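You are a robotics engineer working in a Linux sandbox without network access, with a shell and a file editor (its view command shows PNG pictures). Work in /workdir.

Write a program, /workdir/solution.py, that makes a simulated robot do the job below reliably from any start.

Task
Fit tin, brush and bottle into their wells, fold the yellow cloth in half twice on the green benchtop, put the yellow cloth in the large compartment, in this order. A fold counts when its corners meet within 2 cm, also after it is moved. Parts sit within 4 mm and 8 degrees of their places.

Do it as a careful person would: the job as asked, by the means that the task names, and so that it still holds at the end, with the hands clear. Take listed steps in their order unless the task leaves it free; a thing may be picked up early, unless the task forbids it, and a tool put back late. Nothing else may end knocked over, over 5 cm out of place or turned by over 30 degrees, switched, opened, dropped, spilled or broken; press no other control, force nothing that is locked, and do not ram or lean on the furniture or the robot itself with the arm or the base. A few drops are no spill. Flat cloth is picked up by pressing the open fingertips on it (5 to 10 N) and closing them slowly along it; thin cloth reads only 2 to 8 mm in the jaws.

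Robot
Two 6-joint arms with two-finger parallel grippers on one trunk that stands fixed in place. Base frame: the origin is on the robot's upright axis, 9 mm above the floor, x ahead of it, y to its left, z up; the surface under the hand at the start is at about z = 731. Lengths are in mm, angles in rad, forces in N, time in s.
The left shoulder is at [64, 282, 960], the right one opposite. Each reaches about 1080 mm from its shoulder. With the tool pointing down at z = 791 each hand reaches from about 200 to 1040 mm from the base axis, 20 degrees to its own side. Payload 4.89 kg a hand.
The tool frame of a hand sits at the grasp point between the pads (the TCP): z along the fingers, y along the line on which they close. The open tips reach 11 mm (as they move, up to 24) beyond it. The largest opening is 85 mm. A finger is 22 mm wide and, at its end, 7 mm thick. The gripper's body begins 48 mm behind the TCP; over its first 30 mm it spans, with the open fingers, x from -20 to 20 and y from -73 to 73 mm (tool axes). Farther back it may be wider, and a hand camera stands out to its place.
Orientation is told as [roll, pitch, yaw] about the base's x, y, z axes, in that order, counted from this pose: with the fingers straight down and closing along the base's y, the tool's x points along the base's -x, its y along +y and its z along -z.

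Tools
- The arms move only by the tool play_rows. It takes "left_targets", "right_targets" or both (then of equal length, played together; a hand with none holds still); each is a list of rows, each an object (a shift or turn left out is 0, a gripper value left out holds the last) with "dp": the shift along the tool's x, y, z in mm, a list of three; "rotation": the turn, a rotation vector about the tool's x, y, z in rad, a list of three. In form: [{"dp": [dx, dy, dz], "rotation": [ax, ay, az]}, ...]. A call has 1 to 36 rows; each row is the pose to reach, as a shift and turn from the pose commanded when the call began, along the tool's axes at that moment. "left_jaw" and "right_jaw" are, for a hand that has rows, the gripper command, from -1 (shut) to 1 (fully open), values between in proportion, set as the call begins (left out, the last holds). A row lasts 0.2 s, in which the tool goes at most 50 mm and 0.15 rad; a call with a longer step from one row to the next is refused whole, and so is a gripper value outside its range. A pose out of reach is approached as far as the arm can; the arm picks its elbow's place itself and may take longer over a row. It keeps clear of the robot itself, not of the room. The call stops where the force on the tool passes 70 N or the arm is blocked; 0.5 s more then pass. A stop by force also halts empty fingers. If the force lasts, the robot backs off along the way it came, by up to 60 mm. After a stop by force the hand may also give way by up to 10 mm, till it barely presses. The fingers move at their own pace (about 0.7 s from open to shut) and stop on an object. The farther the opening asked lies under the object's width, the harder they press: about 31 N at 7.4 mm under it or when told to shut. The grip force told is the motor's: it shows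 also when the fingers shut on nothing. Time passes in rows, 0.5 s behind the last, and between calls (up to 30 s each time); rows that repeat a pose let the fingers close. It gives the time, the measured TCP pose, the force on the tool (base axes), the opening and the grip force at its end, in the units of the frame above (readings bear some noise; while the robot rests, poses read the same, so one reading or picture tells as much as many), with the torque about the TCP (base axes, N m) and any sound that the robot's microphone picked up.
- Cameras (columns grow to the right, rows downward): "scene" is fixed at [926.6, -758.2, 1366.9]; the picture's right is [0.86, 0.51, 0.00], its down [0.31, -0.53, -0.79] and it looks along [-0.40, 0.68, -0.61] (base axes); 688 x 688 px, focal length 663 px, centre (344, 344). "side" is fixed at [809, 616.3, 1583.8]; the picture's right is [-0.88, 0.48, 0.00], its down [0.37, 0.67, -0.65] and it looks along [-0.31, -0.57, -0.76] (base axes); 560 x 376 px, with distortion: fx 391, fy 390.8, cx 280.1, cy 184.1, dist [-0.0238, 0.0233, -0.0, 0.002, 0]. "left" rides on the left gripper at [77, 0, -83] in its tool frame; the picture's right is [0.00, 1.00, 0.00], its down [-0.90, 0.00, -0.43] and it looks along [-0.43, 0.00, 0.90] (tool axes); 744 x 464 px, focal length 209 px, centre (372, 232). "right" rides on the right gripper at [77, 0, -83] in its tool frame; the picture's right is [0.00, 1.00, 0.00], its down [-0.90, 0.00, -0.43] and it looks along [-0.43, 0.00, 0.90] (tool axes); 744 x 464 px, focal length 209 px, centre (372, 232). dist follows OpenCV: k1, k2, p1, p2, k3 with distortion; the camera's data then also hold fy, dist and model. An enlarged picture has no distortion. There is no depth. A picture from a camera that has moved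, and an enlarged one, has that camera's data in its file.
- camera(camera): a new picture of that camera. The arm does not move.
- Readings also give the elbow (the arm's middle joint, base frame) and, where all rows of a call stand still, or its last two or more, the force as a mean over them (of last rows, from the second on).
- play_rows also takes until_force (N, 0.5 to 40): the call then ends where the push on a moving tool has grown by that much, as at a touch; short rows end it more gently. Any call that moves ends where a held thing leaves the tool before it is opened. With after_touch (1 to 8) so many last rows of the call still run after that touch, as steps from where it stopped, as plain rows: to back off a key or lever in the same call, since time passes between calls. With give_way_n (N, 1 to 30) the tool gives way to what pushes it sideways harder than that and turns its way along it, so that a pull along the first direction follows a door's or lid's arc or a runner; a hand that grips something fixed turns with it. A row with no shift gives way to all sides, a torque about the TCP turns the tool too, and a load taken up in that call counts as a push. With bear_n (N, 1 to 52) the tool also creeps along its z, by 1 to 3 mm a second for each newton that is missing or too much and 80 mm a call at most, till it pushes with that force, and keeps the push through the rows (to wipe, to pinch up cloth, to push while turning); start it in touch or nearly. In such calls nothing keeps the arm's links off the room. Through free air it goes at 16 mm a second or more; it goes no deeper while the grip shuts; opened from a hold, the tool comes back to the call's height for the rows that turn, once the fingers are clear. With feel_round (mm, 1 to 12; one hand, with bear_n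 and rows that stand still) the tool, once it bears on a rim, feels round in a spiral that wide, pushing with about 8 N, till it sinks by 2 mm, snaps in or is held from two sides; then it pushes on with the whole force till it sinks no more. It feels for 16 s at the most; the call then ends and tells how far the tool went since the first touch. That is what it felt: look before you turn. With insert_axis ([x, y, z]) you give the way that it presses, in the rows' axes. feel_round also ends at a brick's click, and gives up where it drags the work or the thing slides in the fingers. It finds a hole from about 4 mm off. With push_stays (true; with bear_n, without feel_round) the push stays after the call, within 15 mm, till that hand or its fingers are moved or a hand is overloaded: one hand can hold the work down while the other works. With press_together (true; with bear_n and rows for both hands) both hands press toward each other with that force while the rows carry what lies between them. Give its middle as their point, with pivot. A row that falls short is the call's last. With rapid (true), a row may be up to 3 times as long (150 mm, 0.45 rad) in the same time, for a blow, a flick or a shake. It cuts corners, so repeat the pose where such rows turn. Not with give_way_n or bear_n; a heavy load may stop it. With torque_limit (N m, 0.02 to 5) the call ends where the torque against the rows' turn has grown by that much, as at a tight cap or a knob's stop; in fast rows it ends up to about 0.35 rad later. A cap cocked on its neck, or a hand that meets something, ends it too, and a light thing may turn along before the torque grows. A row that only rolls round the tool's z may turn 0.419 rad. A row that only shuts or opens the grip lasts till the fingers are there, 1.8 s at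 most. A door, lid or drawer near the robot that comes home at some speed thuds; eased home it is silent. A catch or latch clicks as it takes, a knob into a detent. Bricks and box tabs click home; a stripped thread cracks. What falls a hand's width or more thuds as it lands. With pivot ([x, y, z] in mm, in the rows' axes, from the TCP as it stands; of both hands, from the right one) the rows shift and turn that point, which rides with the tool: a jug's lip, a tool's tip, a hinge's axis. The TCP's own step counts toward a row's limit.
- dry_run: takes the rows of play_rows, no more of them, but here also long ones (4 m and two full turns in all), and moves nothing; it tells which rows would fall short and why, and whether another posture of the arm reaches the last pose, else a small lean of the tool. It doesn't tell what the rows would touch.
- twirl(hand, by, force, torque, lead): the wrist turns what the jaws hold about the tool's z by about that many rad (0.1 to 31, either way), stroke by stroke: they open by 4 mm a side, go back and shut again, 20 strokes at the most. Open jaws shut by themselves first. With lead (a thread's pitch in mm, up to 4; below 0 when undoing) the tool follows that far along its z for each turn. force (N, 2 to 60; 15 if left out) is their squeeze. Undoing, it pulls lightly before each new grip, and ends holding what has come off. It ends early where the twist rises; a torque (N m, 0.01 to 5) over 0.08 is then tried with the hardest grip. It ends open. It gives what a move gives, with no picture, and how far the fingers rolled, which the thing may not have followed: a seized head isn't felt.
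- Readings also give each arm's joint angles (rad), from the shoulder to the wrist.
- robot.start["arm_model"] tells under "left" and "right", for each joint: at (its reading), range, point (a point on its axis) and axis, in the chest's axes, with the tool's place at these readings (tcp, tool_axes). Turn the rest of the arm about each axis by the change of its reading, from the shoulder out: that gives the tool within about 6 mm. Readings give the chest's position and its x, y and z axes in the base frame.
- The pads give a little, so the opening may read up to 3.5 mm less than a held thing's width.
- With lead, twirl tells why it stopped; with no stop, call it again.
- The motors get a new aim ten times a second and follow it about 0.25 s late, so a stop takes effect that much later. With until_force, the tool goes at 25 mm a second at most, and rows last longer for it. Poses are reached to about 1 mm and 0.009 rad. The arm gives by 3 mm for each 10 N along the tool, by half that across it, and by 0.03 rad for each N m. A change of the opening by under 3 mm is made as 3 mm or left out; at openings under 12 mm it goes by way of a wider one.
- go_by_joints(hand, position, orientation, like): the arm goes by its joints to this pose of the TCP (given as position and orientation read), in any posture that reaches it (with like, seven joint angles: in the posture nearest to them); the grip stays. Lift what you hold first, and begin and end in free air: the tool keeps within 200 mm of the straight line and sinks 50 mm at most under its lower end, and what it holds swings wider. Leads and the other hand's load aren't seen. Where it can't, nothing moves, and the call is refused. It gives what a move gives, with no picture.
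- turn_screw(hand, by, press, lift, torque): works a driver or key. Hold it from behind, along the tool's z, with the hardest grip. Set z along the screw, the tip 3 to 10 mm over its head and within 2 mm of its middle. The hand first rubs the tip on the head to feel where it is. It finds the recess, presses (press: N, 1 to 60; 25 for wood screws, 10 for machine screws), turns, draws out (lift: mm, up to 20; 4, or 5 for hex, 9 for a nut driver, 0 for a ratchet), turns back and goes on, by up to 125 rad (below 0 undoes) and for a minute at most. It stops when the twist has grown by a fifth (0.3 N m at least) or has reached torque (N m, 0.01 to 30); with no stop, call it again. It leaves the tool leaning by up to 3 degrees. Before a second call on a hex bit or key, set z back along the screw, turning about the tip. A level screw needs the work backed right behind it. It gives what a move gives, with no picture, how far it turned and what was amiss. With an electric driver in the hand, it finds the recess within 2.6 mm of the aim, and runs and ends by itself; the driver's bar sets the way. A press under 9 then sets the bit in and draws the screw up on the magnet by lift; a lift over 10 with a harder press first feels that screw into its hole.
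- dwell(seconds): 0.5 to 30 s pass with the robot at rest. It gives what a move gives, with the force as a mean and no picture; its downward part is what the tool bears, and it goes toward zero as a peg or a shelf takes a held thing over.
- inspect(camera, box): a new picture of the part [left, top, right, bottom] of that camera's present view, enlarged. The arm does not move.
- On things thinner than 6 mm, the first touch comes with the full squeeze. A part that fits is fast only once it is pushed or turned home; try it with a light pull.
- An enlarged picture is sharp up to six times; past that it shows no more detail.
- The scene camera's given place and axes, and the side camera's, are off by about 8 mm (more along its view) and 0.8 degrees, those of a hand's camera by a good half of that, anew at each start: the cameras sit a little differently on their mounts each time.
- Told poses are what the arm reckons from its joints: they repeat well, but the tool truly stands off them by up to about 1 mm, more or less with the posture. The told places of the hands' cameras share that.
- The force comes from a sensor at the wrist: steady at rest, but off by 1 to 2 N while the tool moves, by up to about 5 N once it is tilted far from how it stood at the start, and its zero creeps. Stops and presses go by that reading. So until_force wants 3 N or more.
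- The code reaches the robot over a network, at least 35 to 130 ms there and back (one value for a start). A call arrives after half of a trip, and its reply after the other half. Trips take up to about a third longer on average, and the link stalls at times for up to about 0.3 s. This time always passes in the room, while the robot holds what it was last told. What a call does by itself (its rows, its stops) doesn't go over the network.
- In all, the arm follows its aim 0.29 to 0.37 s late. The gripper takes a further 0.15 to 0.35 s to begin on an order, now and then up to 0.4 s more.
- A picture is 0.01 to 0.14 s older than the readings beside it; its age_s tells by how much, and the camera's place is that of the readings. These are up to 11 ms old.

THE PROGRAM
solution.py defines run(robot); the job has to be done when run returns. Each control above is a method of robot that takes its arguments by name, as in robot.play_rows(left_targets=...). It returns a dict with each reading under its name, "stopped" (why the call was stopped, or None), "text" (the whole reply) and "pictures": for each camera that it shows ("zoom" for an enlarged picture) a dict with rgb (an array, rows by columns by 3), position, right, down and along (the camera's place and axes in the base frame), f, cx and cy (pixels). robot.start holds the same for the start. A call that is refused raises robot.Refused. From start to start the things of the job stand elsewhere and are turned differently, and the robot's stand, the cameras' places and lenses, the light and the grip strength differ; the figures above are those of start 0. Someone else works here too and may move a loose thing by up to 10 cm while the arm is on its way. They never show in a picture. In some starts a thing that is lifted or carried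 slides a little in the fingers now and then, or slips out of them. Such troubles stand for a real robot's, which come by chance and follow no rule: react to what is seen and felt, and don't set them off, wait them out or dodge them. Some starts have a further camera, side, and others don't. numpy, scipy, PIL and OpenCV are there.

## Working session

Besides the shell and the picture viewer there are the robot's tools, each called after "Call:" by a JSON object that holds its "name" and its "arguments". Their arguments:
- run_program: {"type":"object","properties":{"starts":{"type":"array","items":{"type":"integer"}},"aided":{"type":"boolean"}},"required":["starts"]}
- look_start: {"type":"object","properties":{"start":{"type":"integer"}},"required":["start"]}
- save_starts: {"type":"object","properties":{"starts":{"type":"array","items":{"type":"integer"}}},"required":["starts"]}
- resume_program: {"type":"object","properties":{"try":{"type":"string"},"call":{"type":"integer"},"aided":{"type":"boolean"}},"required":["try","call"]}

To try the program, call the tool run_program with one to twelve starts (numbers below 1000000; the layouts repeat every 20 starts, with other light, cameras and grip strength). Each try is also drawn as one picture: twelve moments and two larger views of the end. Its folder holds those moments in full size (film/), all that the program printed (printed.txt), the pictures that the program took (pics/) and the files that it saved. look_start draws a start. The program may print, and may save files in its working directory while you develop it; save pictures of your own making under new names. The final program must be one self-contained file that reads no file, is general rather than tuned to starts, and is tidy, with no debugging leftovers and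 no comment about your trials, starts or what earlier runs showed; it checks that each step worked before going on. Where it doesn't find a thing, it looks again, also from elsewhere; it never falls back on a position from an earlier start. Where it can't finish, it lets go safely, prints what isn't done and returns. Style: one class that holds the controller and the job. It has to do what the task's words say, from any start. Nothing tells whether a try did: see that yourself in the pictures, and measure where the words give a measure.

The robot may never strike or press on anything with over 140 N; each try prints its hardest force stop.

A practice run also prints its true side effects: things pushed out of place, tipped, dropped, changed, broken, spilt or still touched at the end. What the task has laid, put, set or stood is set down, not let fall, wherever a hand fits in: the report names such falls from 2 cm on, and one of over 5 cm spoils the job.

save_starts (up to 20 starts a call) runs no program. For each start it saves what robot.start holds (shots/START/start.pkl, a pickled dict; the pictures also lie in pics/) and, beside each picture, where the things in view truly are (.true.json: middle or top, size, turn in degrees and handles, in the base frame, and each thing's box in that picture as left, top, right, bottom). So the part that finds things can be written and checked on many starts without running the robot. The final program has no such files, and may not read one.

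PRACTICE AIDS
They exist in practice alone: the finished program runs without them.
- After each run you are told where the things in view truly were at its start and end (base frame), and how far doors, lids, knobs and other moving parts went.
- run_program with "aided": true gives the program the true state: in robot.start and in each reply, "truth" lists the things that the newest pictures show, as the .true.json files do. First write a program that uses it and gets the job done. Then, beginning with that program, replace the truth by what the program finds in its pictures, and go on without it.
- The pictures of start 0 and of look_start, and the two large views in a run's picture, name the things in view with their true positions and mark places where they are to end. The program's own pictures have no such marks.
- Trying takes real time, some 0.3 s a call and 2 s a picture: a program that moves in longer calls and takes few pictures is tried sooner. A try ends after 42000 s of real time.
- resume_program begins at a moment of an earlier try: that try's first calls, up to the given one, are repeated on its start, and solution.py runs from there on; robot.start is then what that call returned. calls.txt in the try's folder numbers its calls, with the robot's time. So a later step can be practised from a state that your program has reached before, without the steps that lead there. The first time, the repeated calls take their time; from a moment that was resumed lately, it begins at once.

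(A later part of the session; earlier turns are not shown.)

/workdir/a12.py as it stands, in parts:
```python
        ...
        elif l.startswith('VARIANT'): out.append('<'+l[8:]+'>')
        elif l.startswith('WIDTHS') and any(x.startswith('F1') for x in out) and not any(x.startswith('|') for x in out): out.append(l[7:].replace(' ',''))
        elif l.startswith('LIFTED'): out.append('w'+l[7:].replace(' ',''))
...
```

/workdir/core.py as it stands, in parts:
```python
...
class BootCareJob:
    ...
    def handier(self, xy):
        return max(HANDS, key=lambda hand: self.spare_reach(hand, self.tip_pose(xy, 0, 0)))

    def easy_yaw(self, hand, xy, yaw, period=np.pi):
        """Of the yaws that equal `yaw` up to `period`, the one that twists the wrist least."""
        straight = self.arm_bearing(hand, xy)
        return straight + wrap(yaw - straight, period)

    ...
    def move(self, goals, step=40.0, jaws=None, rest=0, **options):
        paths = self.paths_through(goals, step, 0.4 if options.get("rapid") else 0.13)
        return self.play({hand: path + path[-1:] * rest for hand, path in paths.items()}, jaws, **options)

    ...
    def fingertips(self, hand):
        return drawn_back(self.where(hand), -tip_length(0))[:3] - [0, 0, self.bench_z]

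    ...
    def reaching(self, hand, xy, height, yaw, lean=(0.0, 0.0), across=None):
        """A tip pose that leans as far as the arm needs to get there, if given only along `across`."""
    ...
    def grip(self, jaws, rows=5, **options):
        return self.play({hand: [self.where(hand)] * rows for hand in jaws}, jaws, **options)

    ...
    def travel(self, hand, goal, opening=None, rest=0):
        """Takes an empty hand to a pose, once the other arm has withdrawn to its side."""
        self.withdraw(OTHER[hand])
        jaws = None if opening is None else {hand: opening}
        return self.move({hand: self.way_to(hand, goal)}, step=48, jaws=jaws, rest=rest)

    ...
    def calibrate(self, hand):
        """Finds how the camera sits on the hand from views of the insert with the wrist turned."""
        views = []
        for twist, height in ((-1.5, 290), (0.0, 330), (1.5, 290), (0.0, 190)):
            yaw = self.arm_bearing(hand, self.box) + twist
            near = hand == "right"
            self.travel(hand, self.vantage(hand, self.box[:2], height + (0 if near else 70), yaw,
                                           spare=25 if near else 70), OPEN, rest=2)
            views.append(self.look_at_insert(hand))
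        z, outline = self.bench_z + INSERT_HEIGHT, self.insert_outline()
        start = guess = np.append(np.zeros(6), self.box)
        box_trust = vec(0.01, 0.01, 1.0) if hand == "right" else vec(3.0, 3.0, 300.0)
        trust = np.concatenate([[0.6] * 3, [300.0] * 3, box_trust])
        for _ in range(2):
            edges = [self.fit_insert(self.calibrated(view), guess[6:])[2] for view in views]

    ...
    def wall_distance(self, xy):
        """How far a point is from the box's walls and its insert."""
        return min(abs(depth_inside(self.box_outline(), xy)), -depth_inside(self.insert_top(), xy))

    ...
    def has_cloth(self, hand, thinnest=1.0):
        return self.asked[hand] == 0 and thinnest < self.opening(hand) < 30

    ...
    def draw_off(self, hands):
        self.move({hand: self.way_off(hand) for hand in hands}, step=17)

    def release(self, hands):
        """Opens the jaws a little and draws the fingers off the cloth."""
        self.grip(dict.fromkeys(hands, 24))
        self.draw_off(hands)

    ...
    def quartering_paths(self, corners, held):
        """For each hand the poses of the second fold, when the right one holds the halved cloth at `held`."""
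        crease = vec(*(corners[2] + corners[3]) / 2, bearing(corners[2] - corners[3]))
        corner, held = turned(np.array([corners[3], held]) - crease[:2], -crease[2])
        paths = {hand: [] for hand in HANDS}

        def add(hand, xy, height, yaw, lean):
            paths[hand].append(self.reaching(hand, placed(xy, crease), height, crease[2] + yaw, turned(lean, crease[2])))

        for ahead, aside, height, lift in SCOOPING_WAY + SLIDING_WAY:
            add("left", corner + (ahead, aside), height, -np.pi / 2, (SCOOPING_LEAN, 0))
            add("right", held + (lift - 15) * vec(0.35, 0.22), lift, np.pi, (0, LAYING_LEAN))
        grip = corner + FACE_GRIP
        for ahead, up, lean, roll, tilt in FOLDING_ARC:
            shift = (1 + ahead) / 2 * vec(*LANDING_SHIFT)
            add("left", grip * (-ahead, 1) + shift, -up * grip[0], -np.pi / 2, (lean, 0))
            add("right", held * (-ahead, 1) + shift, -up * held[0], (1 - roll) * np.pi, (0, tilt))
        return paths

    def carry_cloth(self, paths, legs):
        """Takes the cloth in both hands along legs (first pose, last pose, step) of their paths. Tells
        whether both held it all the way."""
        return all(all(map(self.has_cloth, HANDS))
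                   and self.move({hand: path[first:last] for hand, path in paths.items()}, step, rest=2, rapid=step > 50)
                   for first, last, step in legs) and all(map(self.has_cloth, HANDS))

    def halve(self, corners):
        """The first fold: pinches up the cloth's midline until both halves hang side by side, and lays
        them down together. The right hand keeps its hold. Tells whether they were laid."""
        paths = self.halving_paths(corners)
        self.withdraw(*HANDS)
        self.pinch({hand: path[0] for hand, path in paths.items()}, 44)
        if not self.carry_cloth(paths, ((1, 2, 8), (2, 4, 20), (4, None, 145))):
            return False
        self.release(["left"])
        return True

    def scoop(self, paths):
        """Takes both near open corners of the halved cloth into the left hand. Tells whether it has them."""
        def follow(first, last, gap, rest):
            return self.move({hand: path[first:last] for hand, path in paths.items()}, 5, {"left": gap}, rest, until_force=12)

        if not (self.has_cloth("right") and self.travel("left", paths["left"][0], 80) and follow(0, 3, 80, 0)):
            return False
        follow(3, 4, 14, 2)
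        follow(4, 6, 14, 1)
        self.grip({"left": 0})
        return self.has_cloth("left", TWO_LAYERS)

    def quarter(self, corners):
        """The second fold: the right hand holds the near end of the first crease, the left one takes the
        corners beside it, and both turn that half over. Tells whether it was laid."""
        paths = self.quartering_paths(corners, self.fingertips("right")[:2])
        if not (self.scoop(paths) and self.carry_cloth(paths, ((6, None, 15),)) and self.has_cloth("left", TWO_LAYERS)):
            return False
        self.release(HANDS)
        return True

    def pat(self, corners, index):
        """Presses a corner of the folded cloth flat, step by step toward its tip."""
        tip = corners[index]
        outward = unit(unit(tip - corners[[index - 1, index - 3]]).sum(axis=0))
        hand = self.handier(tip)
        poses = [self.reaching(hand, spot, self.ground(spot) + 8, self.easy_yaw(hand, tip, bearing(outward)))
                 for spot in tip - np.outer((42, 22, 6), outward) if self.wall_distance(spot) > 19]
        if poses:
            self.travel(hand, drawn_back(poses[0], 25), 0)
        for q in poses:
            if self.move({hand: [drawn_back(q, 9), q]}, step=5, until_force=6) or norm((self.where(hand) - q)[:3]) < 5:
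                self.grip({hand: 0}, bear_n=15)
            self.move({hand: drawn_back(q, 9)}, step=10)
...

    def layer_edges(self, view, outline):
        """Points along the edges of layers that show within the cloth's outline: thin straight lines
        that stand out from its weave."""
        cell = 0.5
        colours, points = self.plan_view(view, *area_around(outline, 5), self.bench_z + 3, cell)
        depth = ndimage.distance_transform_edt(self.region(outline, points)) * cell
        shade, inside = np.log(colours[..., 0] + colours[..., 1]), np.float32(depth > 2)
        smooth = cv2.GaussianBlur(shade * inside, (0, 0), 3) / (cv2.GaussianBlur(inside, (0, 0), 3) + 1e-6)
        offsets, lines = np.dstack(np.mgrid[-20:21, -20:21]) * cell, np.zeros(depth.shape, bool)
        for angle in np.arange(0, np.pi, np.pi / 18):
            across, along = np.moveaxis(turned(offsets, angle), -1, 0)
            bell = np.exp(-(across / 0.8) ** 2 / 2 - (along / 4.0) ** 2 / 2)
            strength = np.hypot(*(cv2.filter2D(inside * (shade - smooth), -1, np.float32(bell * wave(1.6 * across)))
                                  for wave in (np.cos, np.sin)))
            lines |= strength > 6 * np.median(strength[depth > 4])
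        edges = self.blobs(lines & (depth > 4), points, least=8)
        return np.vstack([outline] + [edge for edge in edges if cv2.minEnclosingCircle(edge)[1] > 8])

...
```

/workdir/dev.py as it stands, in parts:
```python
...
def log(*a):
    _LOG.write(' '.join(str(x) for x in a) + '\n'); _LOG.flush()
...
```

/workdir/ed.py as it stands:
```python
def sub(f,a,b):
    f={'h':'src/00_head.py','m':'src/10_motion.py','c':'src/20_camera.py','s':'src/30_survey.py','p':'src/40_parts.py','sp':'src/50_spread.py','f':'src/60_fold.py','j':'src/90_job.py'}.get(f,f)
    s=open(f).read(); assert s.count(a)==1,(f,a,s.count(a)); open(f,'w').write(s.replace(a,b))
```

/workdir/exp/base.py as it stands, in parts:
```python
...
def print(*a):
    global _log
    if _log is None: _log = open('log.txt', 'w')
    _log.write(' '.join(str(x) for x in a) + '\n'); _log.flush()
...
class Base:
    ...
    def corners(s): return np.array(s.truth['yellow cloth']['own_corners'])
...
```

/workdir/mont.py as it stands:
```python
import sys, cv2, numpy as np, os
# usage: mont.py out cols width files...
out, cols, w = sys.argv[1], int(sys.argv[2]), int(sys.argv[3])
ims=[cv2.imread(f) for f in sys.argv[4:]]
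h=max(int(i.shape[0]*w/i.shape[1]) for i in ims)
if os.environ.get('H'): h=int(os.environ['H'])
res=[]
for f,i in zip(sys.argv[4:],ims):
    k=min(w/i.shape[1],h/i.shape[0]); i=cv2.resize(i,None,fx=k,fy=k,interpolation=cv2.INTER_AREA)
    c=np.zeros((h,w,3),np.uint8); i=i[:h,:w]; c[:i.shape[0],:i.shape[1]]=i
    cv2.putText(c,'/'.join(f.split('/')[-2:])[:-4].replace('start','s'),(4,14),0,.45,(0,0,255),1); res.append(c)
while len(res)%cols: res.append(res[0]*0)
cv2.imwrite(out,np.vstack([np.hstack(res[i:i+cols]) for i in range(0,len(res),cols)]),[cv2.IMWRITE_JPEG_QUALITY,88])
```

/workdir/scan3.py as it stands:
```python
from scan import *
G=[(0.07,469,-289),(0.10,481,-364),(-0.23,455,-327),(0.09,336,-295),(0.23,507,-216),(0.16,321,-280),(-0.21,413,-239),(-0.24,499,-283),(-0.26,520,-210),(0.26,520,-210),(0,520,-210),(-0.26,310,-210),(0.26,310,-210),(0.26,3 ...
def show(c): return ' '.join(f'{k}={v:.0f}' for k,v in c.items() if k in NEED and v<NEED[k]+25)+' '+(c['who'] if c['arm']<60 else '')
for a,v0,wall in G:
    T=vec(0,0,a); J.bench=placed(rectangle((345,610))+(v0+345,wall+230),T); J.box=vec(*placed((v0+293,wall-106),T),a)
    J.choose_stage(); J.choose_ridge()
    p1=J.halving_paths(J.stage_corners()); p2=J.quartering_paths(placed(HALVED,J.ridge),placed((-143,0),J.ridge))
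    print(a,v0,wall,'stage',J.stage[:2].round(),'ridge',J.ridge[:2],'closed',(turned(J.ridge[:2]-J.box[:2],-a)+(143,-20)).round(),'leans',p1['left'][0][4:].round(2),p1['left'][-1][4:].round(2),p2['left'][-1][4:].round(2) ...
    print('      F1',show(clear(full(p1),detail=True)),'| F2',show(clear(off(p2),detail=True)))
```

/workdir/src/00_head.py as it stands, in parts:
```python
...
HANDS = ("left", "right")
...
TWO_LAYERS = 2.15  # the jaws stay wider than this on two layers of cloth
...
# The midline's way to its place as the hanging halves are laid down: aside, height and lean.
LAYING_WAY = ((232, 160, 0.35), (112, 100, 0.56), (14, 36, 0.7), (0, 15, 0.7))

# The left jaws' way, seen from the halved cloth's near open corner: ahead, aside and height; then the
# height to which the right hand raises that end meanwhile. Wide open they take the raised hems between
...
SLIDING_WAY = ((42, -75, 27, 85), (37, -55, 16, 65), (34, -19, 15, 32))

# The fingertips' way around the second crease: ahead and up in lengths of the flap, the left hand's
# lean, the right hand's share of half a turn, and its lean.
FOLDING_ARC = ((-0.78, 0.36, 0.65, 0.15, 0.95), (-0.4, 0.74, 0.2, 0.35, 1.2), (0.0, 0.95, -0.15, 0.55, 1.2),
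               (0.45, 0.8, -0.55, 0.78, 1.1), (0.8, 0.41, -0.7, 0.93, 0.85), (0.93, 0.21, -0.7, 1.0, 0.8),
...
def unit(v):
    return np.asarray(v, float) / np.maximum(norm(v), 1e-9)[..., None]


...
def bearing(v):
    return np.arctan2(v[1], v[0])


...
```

Call:
{"name": "run_program", "arguments": {"starts": [0,1,2,3,4,5,6,7,8,9,10,13], "aided": true}}

```text
start 0: the program ran to its end; ended at 1231 s after 455 calls; force stops 0; side effects: none; picture: runs/086_start0/film.png
truly, at the start (base frame, mm): red balm tin middle [557.0, 405.0, 743.0], turned 30.0 degrees; boot brush middle [581.0, 296.0, 745.0], turned 75.0 degrees; small oil bottle middle [532.0, 163.0, 764.0], turned -27.0 degrees; yellow cloth middle [764.0, 230.0, 752.0], its own corners [[713.0, 371.0, 736.0], [737.0, 219.0, 731.0], [889.0, 146.0, 731.0], [675.0, 188.0, 731.0]], 28% lying open; green benchtop top [816.0, -4.0, 731.0], turned -86.0 degrees; large compartment top [644.0, -351.0, 735.0], turned -86.0 degrees; black care box middle [684.0, -348.0, 746.0], turned -86.0 degrees
truly, at the end (base frame, mm): red balm tin middle [557.0, 405.0, 743.0], turned 30.0 degrees; boot brush middle [476.0, 545.0, 745.0], turned 35.0 degrees; small oil bottle middle [577.0, 550.0, 764.0], turned 18.0 degrees; yellow cloth middle [630.0, 129.0, 733.0], its own corners [[783.0, 212.0, 733.0], [775.0, 213.0, 742.0], [472.0, 192.0, 753.0], [484.0, 195.0, 731.0]], 52% lying open; green benchtop top [816.0, -4.0, 731.0], turned -86.0 degrees; large compartment top [644.0, -351.0, 735.0], turned -86.0 degrees; black care box middle [684.0, -348.0, 746.0], turned -86.0 degrees

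start 1: the program ran to its end; ended at 1387 s after 515 calls; force stops 0; side effects: care bottle on the floor; picture: runs/086_start1/film.png
truly, at the start (base frame, mm): red balm tin middle [582.0, 324.0, 751.0], turned -137.0 degrees; boot brush middle [585.0, -10.0, 752.0], turned 22.0 degrees; small oil bottle middle [558.0, 186.0, 771.0], turned -73.0 degrees; yellow cloth middle [741.0, 256.0, 756.0], its own corners [[762.0, 378.0, 739.0], [712.0, 272.0, 739.0], [797.0, 130.0, 739.0], [654.0, 283.0, 739.0]], 29% lying open; green benchtop top [836.0, -50.0, 738.0], turned -84.0 degrees; large compartment top [674.0, -402.0, 742.0], turned -84.0 degrees; black care box middle [714.0, -398.0, 753.0], turned -84.0 degrees
truly, at the end (base frame, mm): red balm tin middle [478.0, 486.0, 751.0], turned -110.0 degrees; boot brush middle [576.0, 495.0, 752.0], turned 23.0 degrees; small oil bottle middle [353.0, 95.0, 31.0], turned 0.0 degrees; yellow cloth middle [672.0, -411.0, 749.0], its own corners [[595.0, -341.0, 746.0], [598.0, -360.0, 767.0], [587.0, -339.0, 745.0], [589.0, -349.0, 749.0]], 25% lying open; green benchtop top [836.0, -50.0, 738.0], turned -84.0 degrees; large compartment top [675.0, -402.0, 742.0], turned -84.0 degrees; black care box middle [714.0, -398.0, 753.0], turned -84.0 degrees

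start 2: the program ran to its end; ended at 1324 s after 504 calls; force stops 0; side effects: none; picture: runs/086_start2/film.png
truly, at the start (base frame, mm): red balm tin middle [628.0, 229.0, 752.0], turned -89.0 degrees; boot brush middle [532.0, -122.0, 753.0], turned -160.0 degrees; small oil bottle middle [511.0, -32.0, 772.0], turned 55.0 degrees; yellow cloth middle [776.0, -64.0, 760.0], its own corners [[734.0, 43.0, 740.0], [759.0, -67.0, 740.0], [892.0, -172.0, 740.0], [702.0, -55.0, 742.0]], 27% lying open; green benchtop top [758.0, -275.0, 739.0], turned -103.0 degrees; large compartment top [494.0, -558.0, 743.0], turned -103.0 degrees; black care box middle [533.0, -567.0, 754.0], turned -103.0 degrees
truly, at the end (base frame, mm): red balm tin middle [594.0, 348.0, 752.0], turned -75.0 degrees; boot brush middle [689.0, 325.0, 753.0], turned -176.0 degrees; small oil bottle middle [716.0, 26.0, 754.0], turned 1.0 degrees; yellow cloth middle [511.0, -552.0, 752.0], its own corners [[471.0, -458.0, 750.0], [479.0, -454.0, 751.0], [472.0, -450.0, 749.0], [465.0, -456.0, 749.0]], 24% lying open; green benchtop top [758.0, -275.0, 739.0], turned -103.0 degrees; large compartment top [494.0, -558.0, 743.0], turned -103.0 degrees; black care box middle [533.0, -567.0, 754.0], turned -103.0 degrees

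start 3: the program ran to its end; ended at 1333 s after 522 calls; force stops 0; side effects: none; picture: runs/086_start3/film.png
truly, at the start (base frame, mm): red balm tin middle [546.0, 24.0, 762.0], turned 173.0 degrees; boot brush middle [417.0, 266.0, 764.0], turned 143.0 degrees; small oil bottle middle [392.0, 361.0, 783.0], turned -53.0 degrees; yellow cloth middle [626.0, 223.0, 769.0], its own corners [[606.0, 377.0, 754.0], [635.0, 222.0, 751.0], [730.0, 125.0, 751.0], [541.0, 222.0, 753.0]], 29% lying open; green benchtop top [684.0, -5.0, 750.0], turned -85.0 degrees; large compartment top [521.0, -357.0, 754.0], turned -85.0 degrees; black care box middle [561.0, -353.0, 765.0], turned -85.0 degrees
truly, at the end (base frame, mm): red balm tin middle [336.0, 536.0, 762.0], turned -98.0 degrees; boot brush middle [435.0, 545.0, 764.0], turned -140.0 degrees; small oil bottle middle [368.0, 389.0, 783.0], turned -35.0 degrees; yellow cloth middle [674.0, 97.0, 761.0], its own corners [[661.0, 263.0, 758.0], [641.0, 225.0, 766.0], [639.0, 41.0, 751.0], [639.0, 30.0, 751.0]], 27% lying open; green benchtop top [684.0, -5.0, 750.0], turned -85.0 degrees; large compartment top [522.0, -357.0, 754.0], turned -85.0 degrees

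start 4: the program ran to its end; ended at 1372 s after 527 calls; force stops 0; side effects: none; picture: runs/086_start4/film.png
truly, at the start (base frame, mm): red balm tin middle [556.0, 440.0, 747.0], turned -161.0 degrees; boot brush middle [556.0, 287.0, 749.0], turned -55.0 degrees; small oil bottle middle [489.0, 173.0, 768.0], turned 25.0 degrees; yellow cloth middle [721.0, 323.0, 760.0], its own corners [[708.0, 441.0, 735.0], [710.0, 316.0, 735.0], [813.0, 251.0, 739.0], [683.0, 329.0, 739.0]], 18% lying open; green benchtop top [815.0, 97.0, 735.0], turned -83.0 degrees; large compartment top [663.0, -260.0, 739.0], turned -83.0 degrees; black care box middle [703.0, -255.0, 750.0], turned -83.0 degrees
truly, at the end (base frame, mm): red balm tin middle [447.0, 625.0, 747.0], turned -133.0 degrees; boot brush middle [547.0, 639.0, 749.0], turned 39.0 degrees; small oil bottle middle [648.0, 648.0, 768.0], turned 77.0 degrees; yellow cloth middle [634.0, 135.0, 738.0], its own corners [[790.0, 213.0, 735.0], [481.0, 179.0, 739.0], [472.0, 198.0, 736.0], [782.0, 215.0, 738.0]], 51% lying open; green benchtop top [815.0, 97.0, 735.0], turned -83.0 degrees; large compartment top [663.0, -260.0, 739.0], turned -83.0 degrees; black care box middle [703.0, -255.0, 750.0], turned -83.0 degrees

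start 5: the program ran to its end; ended at 1412 s after 553 calls; force stops 0; side effects: none; picture: runs/086_start5/film.png
truly, at the start (base frame, mm): red balm tin middle [408.0, 463.0, 745.0], turned -81.0 degrees; boot brush middle [518.0, 261.0, 746.0], turned 65.0 degrees; small oil bottle middle [447.0, 398.0, 765.0], turned -127.0 degrees; yellow cloth middle [660.0, 397.0, 750.0], its own corners [[655.0, 551.0, 733.0], [651.0, 394.0, 733.0], [760.0, 289.0, 733.0], [572.0, 398.0, 737.0]], 31% lying open; green benchtop top [769.0, 147.0, 732.0], turned -78.0 degrees; large compartment top [650.0, -222.0, 736.0], turned -78.0 degrees; black care box middle [689.0, -214.0, 747.0], turned -78.0 degrees
truly, at the end (base frame, mm): red balm tin middle [356.0, 640.0, 745.0], turned -113.0 degrees; boot brush middle [455.0, 662.0, 746.0], turned 54.0 degrees; small oil bottle middle [553.0, 683.0, 765.0], turned -102.0 degrees; yellow cloth middle [659.0, -223.0, 748.0], its own corners [[580.0, -143.0, 742.0], [575.0, -169.0, 746.0], [581.0, -156.0, 737.0], [587.0, -161.0, 739.0]], 23% lying open; green benchtop top [769.0, 147.0, 732.0], turned -78.0 degrees; large compartment top [650.0, -222.0, 736.0], turned -78.0 degrees; black care box middle [689.0, -214.0, 747.0], turned -78.0 degrees

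start 6: the program ran to its end; ended at 1909 s after 808 calls; force stops 0; side effects: none; picture: runs/086_start6/film.png
truly, at the start (base frame, mm): red balm tin middle [578.0, 584.0, 743.0], turned 2.0 degrees; boot brush middle [542.0, 415.0, 745.0], turned -42.0 degrees; small oil bottle middle [530.0, 292.0, 764.0], turned -160.0 degrees; yellow cloth middle [712.0, 398.0, 749.0], its own corners [[642.0, 492.0, 732.0], [693.0, 392.0, 732.0], [860.0, 345.0, 732.0], [628.0, 363.0, 732.0]], 30% lying open; green benchtop top [827.0, 205.0, 731.0], turned -77.0 degrees; large compartment top [712.0, -166.0, 735.0], turned -77.0 degrees; black care box middle [751.0, -157.0, 746.0], turned -77.0 degrees
truly, at the end (base frame, mm): red balm tin middle [578.0, 584.0, 743.0], turned 2.0 degrees; boot brush middle [406.0, 692.0, 745.0], turned 56.0 degrees; small oil bottle middle [503.0, 714.0, 764.0], turned -106.0 degrees; yellow cloth middle [654.0, 209.0, 733.0], its own corners [[551.0, 17.0, 742.0], [511.0, 290.0, 733.0], [759.0, 402.0, 732.0], [818.0, 120.0, 732.0]], 97% lying open; green benchtop top [827.0, 205.0, 731.0], turned -77.0 degrees; large compartment top [712.0, -166.0, 735.0], turned -77.0 degrees; black care box middle [751.0, -157.0, 746.0], turned -77.0 degrees

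start 7: the program ran to its end; ended at 1871 s after 746 calls; force stops 0; side effects: none; picture: runs/086_start7/film.png
truly, at the start (base frame, mm): red balm tin middle [418.0, 394.0, 745.0], turned -27.0 degrees; boot brush middle [400.0, 174.0, 746.0], turned -174.0 degrees; small oil bottle middle [362.0, 95.0, 765.0], turned -62.0 degrees; yellow cloth middle [579.0, 266.0, 754.0], its own corners [[534.0, 379.0, 734.0], [537.0, 259.0, 733.0], [706.0, 198.0, 733.0], [491.0, 245.0, 734.0]], 28% lying open; green benchtop top [666.0, 54.0, 732.0], turned -81.0 degrees; large compartment top [526.0, -307.0, 736.0], turned -81.0 degrees; black care box middle [565.0, -301.0, 747.0], turned -81.0 degrees
truly, at the end (base frame, mm): red balm tin middle [282.0, 569.0, 745.0], turned 19.0 degrees; boot brush middle [378.0, 584.0, 746.0], turned -131.0 degrees; small oil bottle middle [479.0, 601.0, 765.0], turned 8.0 degrees; yellow cloth middle [516.0, -297.0, 741.0], its own corners [[420.0, -234.0, 737.0], [424.0, -237.0, 755.0], [439.0, -242.0, 737.0], [440.0, -240.0, 738.0]], 28% lying open; green benchtop top [666.0, 54.0, 732.0], turned -81.0 degrees; large compartment top [526.0, -307.0, 736.0], turned -81.0 degrees; black care box middle [565.0, -301.0, 747.0], turned -81.0 degrees

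start 8: the program ran to its end; ended at 1362 s after 548 calls; force stops 0; side effects: none; picture: runs/086_start8/film.png
truly, at the start (base frame, mm): red balm tin middle [549.0, 269.0, 748.0], turned 10.0 degrees; boot brush middle [524.0, 158.0, 750.0], turned -5.0 degrees; small oil bottle middle [576.0, -37.0, 769.0], turned -52.0 degrees; yellow cloth middle [734.0, 53.0, 755.0], its own corners [[790.0, 193.0, 737.0], [728.0, 49.0, 737.0], [802.0, -89.0, 737.0], [638.0, 93.0, 737.0]], 32% lying open; green benchtop top [739.0, -168.0, 736.0], turned -102.0 degrees; large compartment top [479.0, -455.0, 740.0], turned -102.0 degrees; black care box middle [518.0, -463.0, 751.0], turned -102.0 degrees
truly, at the end (base frame, mm): red balm tin middle [563.0, 451.0, 748.0], turned 29.0 degrees; boot brush middle [660.0, 430.0, 750.0], turned 11.0 degrees; small oil bottle middle [760.0, 410.0, 769.0], turned -13.0 degrees; yellow cloth middle [619.0, -43.0, 737.0], its own corners [[732.0, -231.0, 746.0], [768.0, 48.0, 744.0], [505.0, 147.0, 737.0], [465.0, -140.0, 742.0]], 99% lying open; green benchtop top [739.0, -168.0, 736.0], turned -102.0 degrees; large compartment top [479.0, -455.0, 740.0], turned -102.0 degrees; black care box middle [518.0, -463.0, 751.0], turned -102.0 degrees

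start 9: the program ran to its end; ended at 1254 s after 491 calls; force stops 0; side effects: none; picture: runs/086_start9/film.png
truly, at the start (base frame, mm): red balm tin middle [491.0, 303.0, 749.0], turned -18.0 degrees; boot brush middle [509.0, 181.0, 751.0], turned -135.0 degrees; small oil bottle middle [426.0, -58.0, 770.0], turned -17.0 degrees; yellow cloth middle [691.0, 160.0, 757.0], its own corners [[706.0, 282.0, 738.0], [652.0, 162.0, 743.0], [747.0, 19.0, 738.0], [602.0, 196.0, 738.0]], 30% lying open; green benchtop top [727.0, -160.0, 737.0], turned -96.0 degrees; large compartment top [501.0, -475.0, 741.0], turned -96.0 degrees; black care box middle [541.0, -478.0, 752.0], turned -96.0 degrees
truly, at the end (base frame, mm): red balm tin middle [488.0, 438.0, 749.0], turned 0.0 degrees; boot brush middle [588.0, 427.0, 751.0], turned -167.0 degrees; small oil bottle middle [690.0, 415.0, 770.0], turned 28.0 degrees; yellow cloth middle [502.0, -478.0, 745.0], its own corners [[437.0, -399.0, 756.0], [441.0, -397.0, 755.0], [437.0, -391.0, 746.0], [435.0, -398.0, 746.0]], 26% lying open; green benchtop top [727.0, -160.0, 737.0], turned -96.0 degrees; large compartment top [501.0, -475.0, 741.0], turned -96.0 degrees; black care box middle [541.0, -478.0, 752.0], turned -96.0 degrees

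start 10: the program ran to its end; ended at 1689 s after 629 calls; force stops 0; side effects: none; picture: runs/086_start10/film.png
truly, at the start (base frame, mm): red balm tin middle [568.0, 313.0, 757.0], turned -148.0 degrees; boot brush middle [477.0, 149.0, 758.0], turned -110.0 degrees; small oil bottle middle [481.0, -32.0, 777.0], turned -100.0 degrees; yellow cloth middle [687.0, 252.0, 764.0], its own corners [[662.0, 369.0, 745.0], [666.0, 253.0, 745.0], [794.0, 147.0, 745.0], [589.0, 246.0, 745.0]], 29% lying open; green benchtop top [741.0, -72.0, 744.0], turned -92.0 degrees; large compartment top [536.0, -401.0, 748.0], turned -92.0 degrees; black care box middle [576.0, -402.0, 759.0], turned -92.0 degrees
truly, at the end (base frame, mm): red balm tin middle [460.0, 508.0, 757.0], turned -87.0 degrees; boot brush middle [561.0, 504.0, 758.0], turned -157.0 degrees; small oil bottle middle [658.0, 501.0, 777.0], turned -43.0 degrees; yellow cloth middle [543.0, -400.0, 759.0], its own corners [[481.0, -313.0, 749.0], [510.0, -343.0, 752.0], [478.0, -316.0, 750.0], [479.0, -326.0, 770.0]], 22% lying open; green benchtop top [741.0, -72.0, 744.0], turned -92.0 degrees; large compartment top [536.0, -401.0, 748.0], turned -92.0 degrees; black care box middle [576.0, -402.0, 759.0], turned -92.0 degrees

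start 13: the program ran to its end; ended at 1566 s after 583 calls; force stops 0; side effects: none; picture: runs/086_start13/film.png
truly, at the start (base frame, mm): red balm tin middle [787.0, 209.0, 742.0], turned 52.0 degrees; boot brush middle [692.0, 174.0, 744.0], turned 65.0 degrees; small oil bottle middle [543.0, -6.0, 763.0], turned -143.0 degrees; yellow cloth middle [833.0, 38.0, 753.0], its own corners [[860.0, 160.0, 731.0], [820.0, 35.0, 731.0], [858.0, -128.0, 731.0], [802.0, 70.0, 739.0]], 23% lying open; green benchtop top [806.0, -258.0, 730.0], turned -104.0 degrees; large compartment top [535.0, -534.0, 734.0], turned -104.0 degrees; black care box middle [573.0, -544.0, 745.0], turned -104.0 degrees
truly, at the end (base frame, mm): red balm tin middle [652.0, 367.0, 742.0], turned 67.0 degrees; boot brush middle [751.0, 344.0, 744.0], turned 4.0 degrees; small oil bottle middle [847.0, 316.0, 763.0], turned -113.0 degrees; yellow cloth middle [546.0, -534.0, 745.0], its own corners [[506.0, -436.0, 753.0], [515.0, -433.0, 737.0], [513.0, -440.0, 738.0], [518.0, -445.0, 736.0]], 22% lying open; green benchtop top [806.0, -258.0, 730.0], turned -104.0 degrees; large compartment top [535.0, -534.0, 734.0], turned -104.0 degrees; black care box middle [573.0, -544.0, 745.0], turned -104.0 degrees
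```

```bash
cd /workdir; sed -i "s/out.append(l\[7:\].replace(' ',''))$/out.append(l[7:].replace(', ',',').replace(') (',')(').replace(' ',','))/" a12.py; python3 a12.py 086 | sed 's/ v[0-9]*//g'; cat > a14.py <<'E'
import sys,glob,re,numpy as np
A={}
for f in sorted(glob.glob(f'runs/{sys.argv[1]}*/log.txt')):
    n=f.split('/')[1].split('start')[1]; out=''
    for l in open(f):
        if l.startswith('LAY'):
            v=[int(float(x)) for x in re.findall(r'-?\d+\.?\d*',l)]; out+=f' V{v[0]}:{v[1]},{v[2]}/{v[4]},{v[5]}'; A.setdefault(v[0],[]).append(v[1:])
        elif l.startswith(('REL fold1','LOST')) and out: print(n,out); out=''
for k in sorted(A):
    a=np.array(A[k]); e=np.maximum(np.hypot(a[:,0],a[:,1]),np.hypot(a[:,3],a[:,4])); print(k,len(a),np.sort(e).round().astype(int),'len',np.median(a[:,-2]),(a[:,-2]<300).sum())
E
python3 a14.py 086
```

```text
0 S6 F1 1,1,9 -2,2,20 z1,1 [1.6,2.9],(11,0,-23)(4,-26,-6) LOST
0 S7 F1 14,11,16 8,-5,10 z0,3 [1.6,2.9],(17,0,-8)(6,-25,-10) LOST
0 S6 F1 -9,2,11 -4,-2,22 z2,1 [2.0,2.3],(23,0,-12)(10,-6,16) LOST
1 S5 F1 -2,0,3 1,1,11 z1,9 [0.0,2.8],(6,-27,-18)(8,-28,-19) LOST
1 S4 F1 9,6,5 7,6,12 z3,1 [3.7,2.5],(14,-1,-30)(17,-1,-11) | F2 18/20 z1 10,6,2 15,11,9 0,17,12 | B 12/14 z5 7,1,7 11,-4,13 1,-1,18
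1 S4 F1 -11,-1,11 -14,10,17 z5,1 [3.1,2.5],(13,0,-25)(18,-1,-18) | F2 8/23 z1 -6,0,3 2,4,2 -6,6,23 | B 23/32 z7 -10,-1,11 -3,-8,8 -22,-9,29
10 S7 F1 -7,-6,17 3,-2,18 z1,1 [0.0,2.7],(9,2,7)(12,-4,1) LOST
10 S6 F1 -8,-1,7 -4,4,2 z1,1 [2.3,2.7],(38,-7,-19)(33,-9,-5) LOST
10 S10 F1 -27,-34,2 -9,7,20 z5,1 [2.3,2.7],(16,1,-19)(19,-1,-19) | F2 49/49 | B 41/41 z5 -25,-33,8 -3,3,6 -13,0,26
13 S10 F1 0,20,9 -4,-1,14 z24,10 [2.3,2.3],(9,0,-23)(12,-1,-18) | F2 21/21 z1 -1,12,1 17,13,1 5,19,6 | B 22/22 z5 -2,5,6 20,7,5 1,9,13
13 S4 F1 4,3,18 5,-5,14 z12,1 [2.0,2.3],(11,-1,-6)(12,-30,-10) LOST
13 S7 F1 2,5,15 8,0,11 z3,1 [3.1,2.3],(17,1,-16)(15,-2,8) | F2 14/25 z2 4,5,4 11,6,4 -3,7,25 | B 15/22 z6 2,7,8 9,8,7 3,15,23
2 S5 LOST
2 S4 F1 12,-6,3 13,8,14 z10,1 [2.9,2.6],(14,0,-16)(15,-1,-23) | F2 17/18 z1 11,-9,1 8,6,6 8,8,7 | B 17/19 z8 11,-14,5 4,-3,16 2,0,16
2 S6 F1 12,2,13 5,4,12 z11,16 [2.6,2.9],(12,1,-13)(22,0,-3) | F2 15/15 z4 8,-4,5 6,-2,7 -3,6,5 | B 14/14 z10 8,-4,10 7,-12,12 1,-6,11
3 S11 F1 -1,1,2 14,-9,21 z1,3 [2.8,2.4],(21,0,-19)(-9,0,-11) | F2 27/27 z1 -2,2,2 9,15,1 -10,-4,8 | B 17/17 z5 0,-1,6 12,11,5 6,9,7
3 S8 F1 -5,-3,7 -16,14,4 z7,1 [2.4,2.8],(39,-4,-11)(21,-13,-1) LOST
4 S6 F1 4,5,12 0,1,12 z1,0 [1.5,2.8],(22,0,-12)(9,-30,-11) LOST
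4 S8 F1 4,2,12 5,-5,9 z0,1 [2.8,2.8],(8,1,-25)(17,-1,-17) | F2 11/13 z0 5,1,1 11,0,1 8,8,8 | B 6/12 z4 4,-1,8 5,-4,8 3,-2,16
4 S6 F1 -8,4,3 -6,2,10 z0,6 [1.5,2.8],(17,0,-31)(-4,-22,-10) LOST
5 S6 F1 -1,-3,8 -2,-3,15 z7,1 [1.7,2.4],(21,0,-8)(8,-26,-16) LOST
5 S6 F1 -1,1,6 -2,-3,9 z1,9 [1.7,2.4],(13,0,-19)(13,-23,-11) LOST
5 S8 F1 -10,-7,11 -3,-1,4 z1,1 [3.1,2.4],(11,0,-17)(17,0,-6) | F2 26/26 z1 -3,-5,3 21,6,5 -4,7,10 | B 26/26 z5 -6,-6,7 13,0,10 -12,7,14
6 S4 F1 21,17,1 -1,2,2 z1,1 [1.9,2.4],(16,0,-22)(18,-2,1) LOST
6 S13 F1 -3,3,7 -27,35,8 z6,1 [2.4,2.7],(18,0,-25)(-11,5,24) | F2 56/57 | B 59/59
6 (S16)
7 S4 F1 -4,-1,15 -27,30,9 z1,2 [2.9,2.3],(13,1,-25)(21,-1,-16) | F2 41/41 z1 -1,3,2 17,37,1 12,35,20 | B 33/33 z5 -2,-4,7 15,25,5 8,24,22
7 S7 F1 -13,-5,24 -14,12,16 z1,1 [2.9,2.3],(13,1,-22)(13,0,-8) | F2 26/31 z1 2,6,3 11,25,1 9,24,19 | B 38/41 z5 0,0,7 13,36,5 12,33,27
7 S11 F1 -1,-3,6 3,-2,17 z4,1 [2.3,2.3],(12,0,-13)(14,0,-10) | F2 12/21 z1 1,-1,3 4,4,4 -8,3,21 | B 20/23 z5 2,-1,6 11,17,5 8,14,23
8 S4 F1 -8,-9,22 3,-3,13 z1,1 [2.9,2.9],(12,1,-24)(16,-1,-18) | F2 11/15 z1 -1,2,2 10,2,1 1,6,13 | B 14/17 z5 -3,0,9 4,-4,10 -10,-2,19
8 (S16)
9 S11 F1 -8,-11,26 -16,4,20 z1,1 [2.8,2.8],(14,1,-22)(19,0,-13) | F2 13/22 z1 0,1,4 5,7,4 -8,8,20 | B 19/27 z5 -2,-1,13 0,-6,13 -18,-6,24
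9 S5 F1 9,4,1 4,20,1 z4,3 [2.8,2.8],(8,1,-18)(5,-1,-20) | F2 10/12 z2 10,3,1 6,1,11 4,5,12 | B 7/12 z9 7,-1,9 2,-6,18 -1,-2,19
0  V0:-1,7/1,1 V1:2,4/2,2 V2:1,6/1,2 V3:0,4/-2,2 V4:1,1/-2,1
0  V2:0,-6/8,-4 V3:14,12/9,-6 V4:14,11/8,-7 V0:14,12/8,-6 V1:14,11/8,-6
0  V4:-9,2/-3,-4 V0:-8,1/-1,-1 V1:-8,0/-2,0 V2:-7,-1/-1,0 V3:-9,1/-4,-3
1  V1:-2,-1/-2,-2 V2:-3,-1/-1,-1 V3:-3,-1/-1,-2 V4:-2,-2/0,-1 V0:-2,1/1,1
1  V3:18,30/8,12 V4:14,28/7,8 V0:9,9/6,9 V1:9,8/6,7 V2:9,6/7,6
1  V0:-8,2/4,-2 V1:-11,2/3,-3 V2:-12,4/2,-4 V3:-11,-1/-13,10 V4:-11,-1/-14,10
10  V0:-7,-1/4,-1 V1:-7,-4/4,-1 V2:-7,-3/4,0 V3:-8,-4/2,-2 V4:-7,-6/3,-2
10  V2:-7,0/-5,4 V3:-8,-3/-4,3 V4:-9,-2/-4,2 V0:-8,-2/-4,3 V1:-8,-1/-4,3
10  V4:-24,-37/-8,7 V0:-24,-35/-7,9 V1:-26,-36/-8,10 V2:-24,-34/-7,9 V3:-28,-35/-8,7
13  V3:22,12/-3,-3 V4:21,9/-2,0 V0:24,9/-2,0 V1:10,18/-3,0 V2:0,20/-4,0
13  V0:2,4/2,0 V1:4,4/3,-1 V2:2,10/3,-2 V3:5,3/6,-3 V4:5,2/5,-5
13  V2:-6,-1/7,0 V3:-3,1/9,1 V4:-2,-1/10,1 V0:-4,-2/10,1 V1:1,4/9,0
2  V4:38,13/17,9 V0:17,-1/17,9 V1:29,4/17,9 V2:18,-5/17,10 V3:12,-4/13,8
2  V1:8,0/10,2 V2:13,0/6,4 V3:17,10/8,3 V4:13,0/6,5 V0:13,1/6,4
3  V3:-3,2/14,-11 V4:-1,-1/15,-13 V0:-3,1/15,-12 V1:-2,1/14,-11 V2:-2,1/14,-10
3  V0:-3,0/-1,4 V1:-4,0/-2,3 V2:-4,0/-1,2 V3:-4,-2/-17,16 V4:-4,-3/-16,14
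4  V4:3,6/-3,1 V0:2,6/-1,1 V1:4,6/-1,2 V2:3,7/-1,3 V3:4,5/-1,0
4  V1:3,4/6,-4 V2:6,4/5,-3 V3:3,6/5,-5 V4:3,2/6,-5 V0:4,2/6,-4
4  V3:-8,6/-5,2 V4:-8,3/-4,0 V0:-7,2/-4,1 V1:-7,2/-5,1 V2:-7,6/-6,2
5  V0:0,0/0,0 V1:0,0/0,-1 V2:-1,1/0,0 V3:0,-1/-2,-3 V4:0,-3/-1,-4
5  V2:0,3/1,-1 V3:-1,1/0,-2 V4:0,0/-2,-5 V0:-1,1/-2,-4 V1:-1,1/-2,-3
5  V4:-8,-3/-4,-3 V0:-8,-4/-2,-2 V1:-8,-3/-2,-1 V2:-9,-6/-1,0 V3:-9,-7/-3,-1
6  V1:4,1/-1,1 V2:4,2/-1,2 V3:20,19/-1,-1 V4:21,17/-1,-2 V0:20,17/-1,2
6  V3:-7,1/-27,33 V4:-6,1/-27,33 V0:-4,3/-28,33 V1:-4,3/-28,34 V2:-4,2/-27,35
7  V2:-2,2/3,-6 V3:-4,0/-27,29 V4:-4,-1/-27,29 V0:-4,-2/-27,29 V1:-3,-1/-28,29
7  V4:-10,-4/0,-3 V0:-10,-6/1,-3 V1:-11,-5/0,-1 V2:-10,-6/0,0 V3:-12,-4/-13,12
7  V1:-1,1/3,-2 V2:0,1/3,-2 V3:0,-3/3,-1 V4:-2,-4/4,-3 V0:-1,-3/4,-3
8  V3:-9,-7/2,-6 V4:-7,-10/3,-3 V0:-8,-10/4,-4 V1:-7,-9/3,-3 V2:-7,-9/3,-3
9  V4:-5,-7/-1,-2 V0:-7,-9/-1,-1 V1:-5,-10/-2,-1 V2:-7,-11/-15,6 V3:-8,-11/-17,4
9  V1:10,4/2,20 V2:10,7/2,23 V3:7,5/5,19 V4:9,4/5,20 V0:8,4/4,20
0 30 [ 0  2  4  4  4  5  6  7  7  7  7  8  8  8  9 10 11 12 13 13 13 18 19 19
 20 26 26 40 42 43] len 310.5 5
1 30 [ 1  3  4  4  4  4  4  6  7  7  7  8  8  8  9  9 10 11 11 11 12 12 18 18
 20 21 29 40 44 44] len 311.0 5
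2 30 [ 1  3  3  4  4  4  6  7  7  7  7  7  8  8  9  9 10 11 11 11 12 13 13 16
 17 20 20 23 42 44] len 311.0 3
3 30 [ 2  3  3  4  4  6  7  7  9  9  9  9 10 11 11 15 16 17 18 18 18 20 20 23
 25 28 35 40 43 45] len 307.5 9
4 30 [ 2  3  4  5  5  7  7  8  9  9  9  9  9  9 10 11 12 13 17 18 20 21 21 23
 27 31 40 40 43 44] len 308.5 7
```

```bash
cd /workdir && H=200 python3 mont.py view/m.jpg 5 320 $(for x in 0:0 0:1 4:0 5:0 1:0 10:0 10:1 3:1 0:2 13:2 6:0 6:1 2:2 5:2 7:2 4:1 8:0 9:1 1:2 9:0; do echo runs/086_start${x%:*}/tip${x#*:}.png; done); for s in 1 13 7 9; do echo == $s; grep -h "^REL.*xy" runs/086_start$s/log.txt | sed 's/base.*//;s/REL //' | grep -A1 "^fold2" | grep -v "^--" | paste - - | cut -c1-170; done
```

```text
== 1
fold2 (0 0 1) (9 5 2) (15 10 9) (0 16 16) xy 17 3d 21 	patted (0 0 1) (10 6 2) (15 11 9) (0 17 12) xy 18 3d 20 
fold2 (0 0 1) (-7 -2 5) (0 2 3) (-10 0 27) xy 10 3d 27 	patted (0 0 1) (-6 0 3) (2 4 2) (-6 6 23) xy 8 3d 23 
== 13
fold2 (0 0 2) (-2 12 1) (17 14 1) (5 20 8) xy 21 3d 21 	patted (0 0 1) (-1 12 1) (17 13 1) (5 19 6) xy 21 3d 21 
fold2 (0 0 3) (4 5 5) (11 7 7) (-4 6 27) xy 15 3d 25 	patted (0 0 2) (4 5 4) (11 6 4) (-3 7 25) xy 14 3d 25 
== 7
fold2 (0 0 1) (-2 2 2) (8 3 1) (-7 4 26) xy 15 3d 29 	patted (0 0 1) (-1 3 2) (17 37 1) (12 35 20) xy 41 3d 41 
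fold2 (0 0 1) (1 5 6) (5 10 8) (-6 8 19) xy 11 3d 20 	patted (0 0 1) (2 6 3) (11 25 1) (9 24 19) xy 26 3d 31 
fold2 (0 0 1) (1 0 3) (4 5 5) (-9 3 24) xy 13 3d 24 	patted (0 0 1) (1 -1 3) (4 4 4) (-8 3 21) xy 12 3d 21 
== 9
fold2 (0 0 1) (0 2 8) (5 8 9) (-11 6 24) xy 15 3d 25 	patted (0 0 1) (0 1 4) (5 7 4) (-8 8 20) xy 13 3d 22 
fold2 (0 0 3) (10 2 1) (7 1 12) (5 4 13) xy 10 3d 13 	patted (0 0 2) (10 3 1) (6 1 11) (4 5 12) xy 10 3d 12 
```

View /workdir/view/m.jpg

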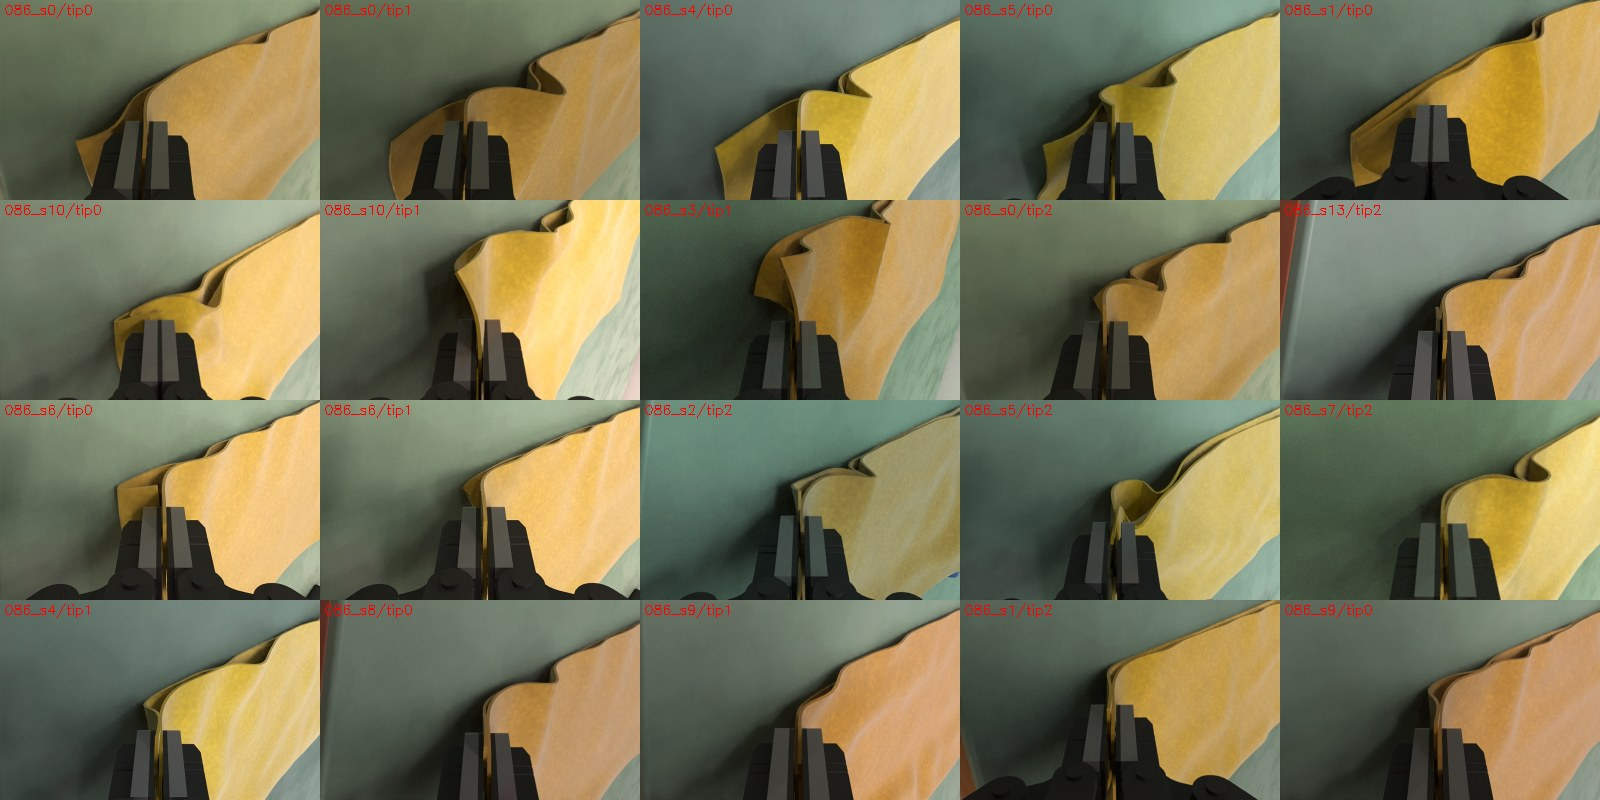

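```bash
cd /workdir && python3 - <<'E'
from ed import sub
t=open('src/00_head.py').read()
a=t.index("# The left jaws' way"); b=t.index("# The fingertips' way around")
t=t[:a]+'''# The left jaws' way, seen from the halved cloth's near open corner: ahead, aside, height and opening;
# then the height to which the right hand raises that end meanwhile. The lower finger skims the bench.
SCOOPING_LEAN = 1.0
SCOOPING_WAY = ((0, -72, 50, 66, 15), (8, -72, 33, 66, 80), (57, -72, 33, 66, 80), (57, -48, 33, 66, 55),
                (47, -48, 25, 44, 50), (39, -48, 18, 22, 45), (37, -19, 17, 22, 28))

'''+t[b:]
open('src/00_head.py','w').write(t)
sub('h','LAYING_WAY = ((232, 160, 0.35), (112, 100, 0.56), (14, 36, 0.7), (0, 15, 0.7))','LAYING_WAY = ((300, 165, 0.55), (200, 115, 0.6), (60, 45, 0.7), (0, 15, 0.7))')
sub('h','((-0.78, 0.36, 0.65, 0.15, 0.95)','((-0.8, 0.36, 0.65, 0.15, 0.95)')
sub('f','height, lift in SCOOPING_WAY + SLIDING_WAY:','height, _, lift in SCOOPING_WAY:')
sub('f','(4, None, 145))','(4, None, 28))')
sub('f',', rest=2, rapid=step > 50)',', rest=2)')
t=open('src/60_fold.py').read()
a=t.index("    def scoop(self"); b=t.index("    def layer_edges")
t=t[:a]+'''    def scoop(self, paths):
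        """Takes both near open corners of the halved cloth into the left hand. Tells whether it has them."""
        gaps = [stop[3] for stop in SCOOPING_WAY]
        if not (self.has_cloth("right") and self.travel("left", paths["left"][0], gaps[0])):
            return False
        for i in range(1, len(gaps)):
            self.move({hand: path[i] for hand, path in paths.items()}, 5, {"left": gaps[i]}, until_force=20)
        self.grip({"left": 0})
        return self.has_cloth("left", TWO_LAYERS)

    def quarter(self, corners):
        """The second fold: the right hand holds the near end of the first crease, the left one takes the
        corners beside it, and both turn that half over. Tells whether it was laid."""
        paths = self.quartering_paths(corners, self.fingertips("right")[:2])
        if not (self.scoop(paths) and self.carry_cloth(paths, ((len(SCOOPING_WAY), None, 15),))
                and self.has_cloth("left", TWO_LAYERS)):
            return False
        self.release(HANDS)
        return True

    def pat(self, corners):
        """Presses the folded cloth's open corners flat, coming down on them from within."""
        tip, outward = corners[2], unit(corners[2] - corners[0])
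        inset = next(inset for inset in range(7, 120) if self.wall_distance(tip - inset * outward) > 19)
        hand, ground = self.handier(tip), self.ground(tip - inset * outward)
        way = [self.reaching(hand, tip - (inset + more) * outward, ground + height, self.easy_yaw(hand, tip, bearing(outward)))
               for more, height in ((30, 36), (2, 18), (0, 9))]
        self.travel(hand, way[0], 0)
        self.move({hand: way[1:]}, step=5, until_force=6)
        self.grip({hand: 0}, rows=8, bear_n=18)
        self.draw_off([hand])

'''+t[b:]
open('src/60_fold.py','w').write(t)
E
cat src/*.py > core.py; python3 scan3.py | sed 's/closed.*//' | paste - - | sed 's/stage.*ridge//;s/F1.*| //'
```

```text
0.07 469 -289  [635.  70.] 	      F2 arm=40 rl=-3 2.0:knuck-fing
0.1 481 -364  [645.  70.] 	      F2 arm=40 rl=-0 2.0:knuck-fing
-0.23 455 -327  [685.  50.] 	      F2 arm=40 rl=7 2.0:knuck-fing
0.09 336 -295  [590.  70.] 	      F2 arm=40 rl=18 2.0:knuck-fing
0.23 507 -216  [670.  90.] 	      F2 arm=40 rl=4 2.0:knuck-fing
0.16 321 -280  [590.  70.] 	      F2 arm=40 rl=18 2.0:knuck-fing
-0.21 413 -239  [640.  70.] 	      F2 arm=40 rl=-1 2.0:knuck-fing
-0.24 499 -283  [730.  30.] 	      F2 arm=40 rl=12 jr=22 2.0:knuck-fing
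-0.26 520 -210  [760.  40.] 	      F2 arm=40 rl=18 rr=27 jr=23 2.0:knuck-fing
0.26 520 -210  [680. 120.] 	      F2 arm=40 rl=-1 2.0:knuck-fing
0 520 -210  [695.  70.] 	      F2 arm=40 rl=8 2.0:knuck-fing
-0.26 310 -210  [590.  70.] 	      F2 arm=40 rl=18 2.0:knuck-fing
0.26 310 -210  [590.  90.] 	      F2 arm=40 sl=36 rl=22 2.0:knuck-fing
0.26 310 -370  [590.  70.] 	      F2 arm=40 rl=18 2.0:knuck-fing
```

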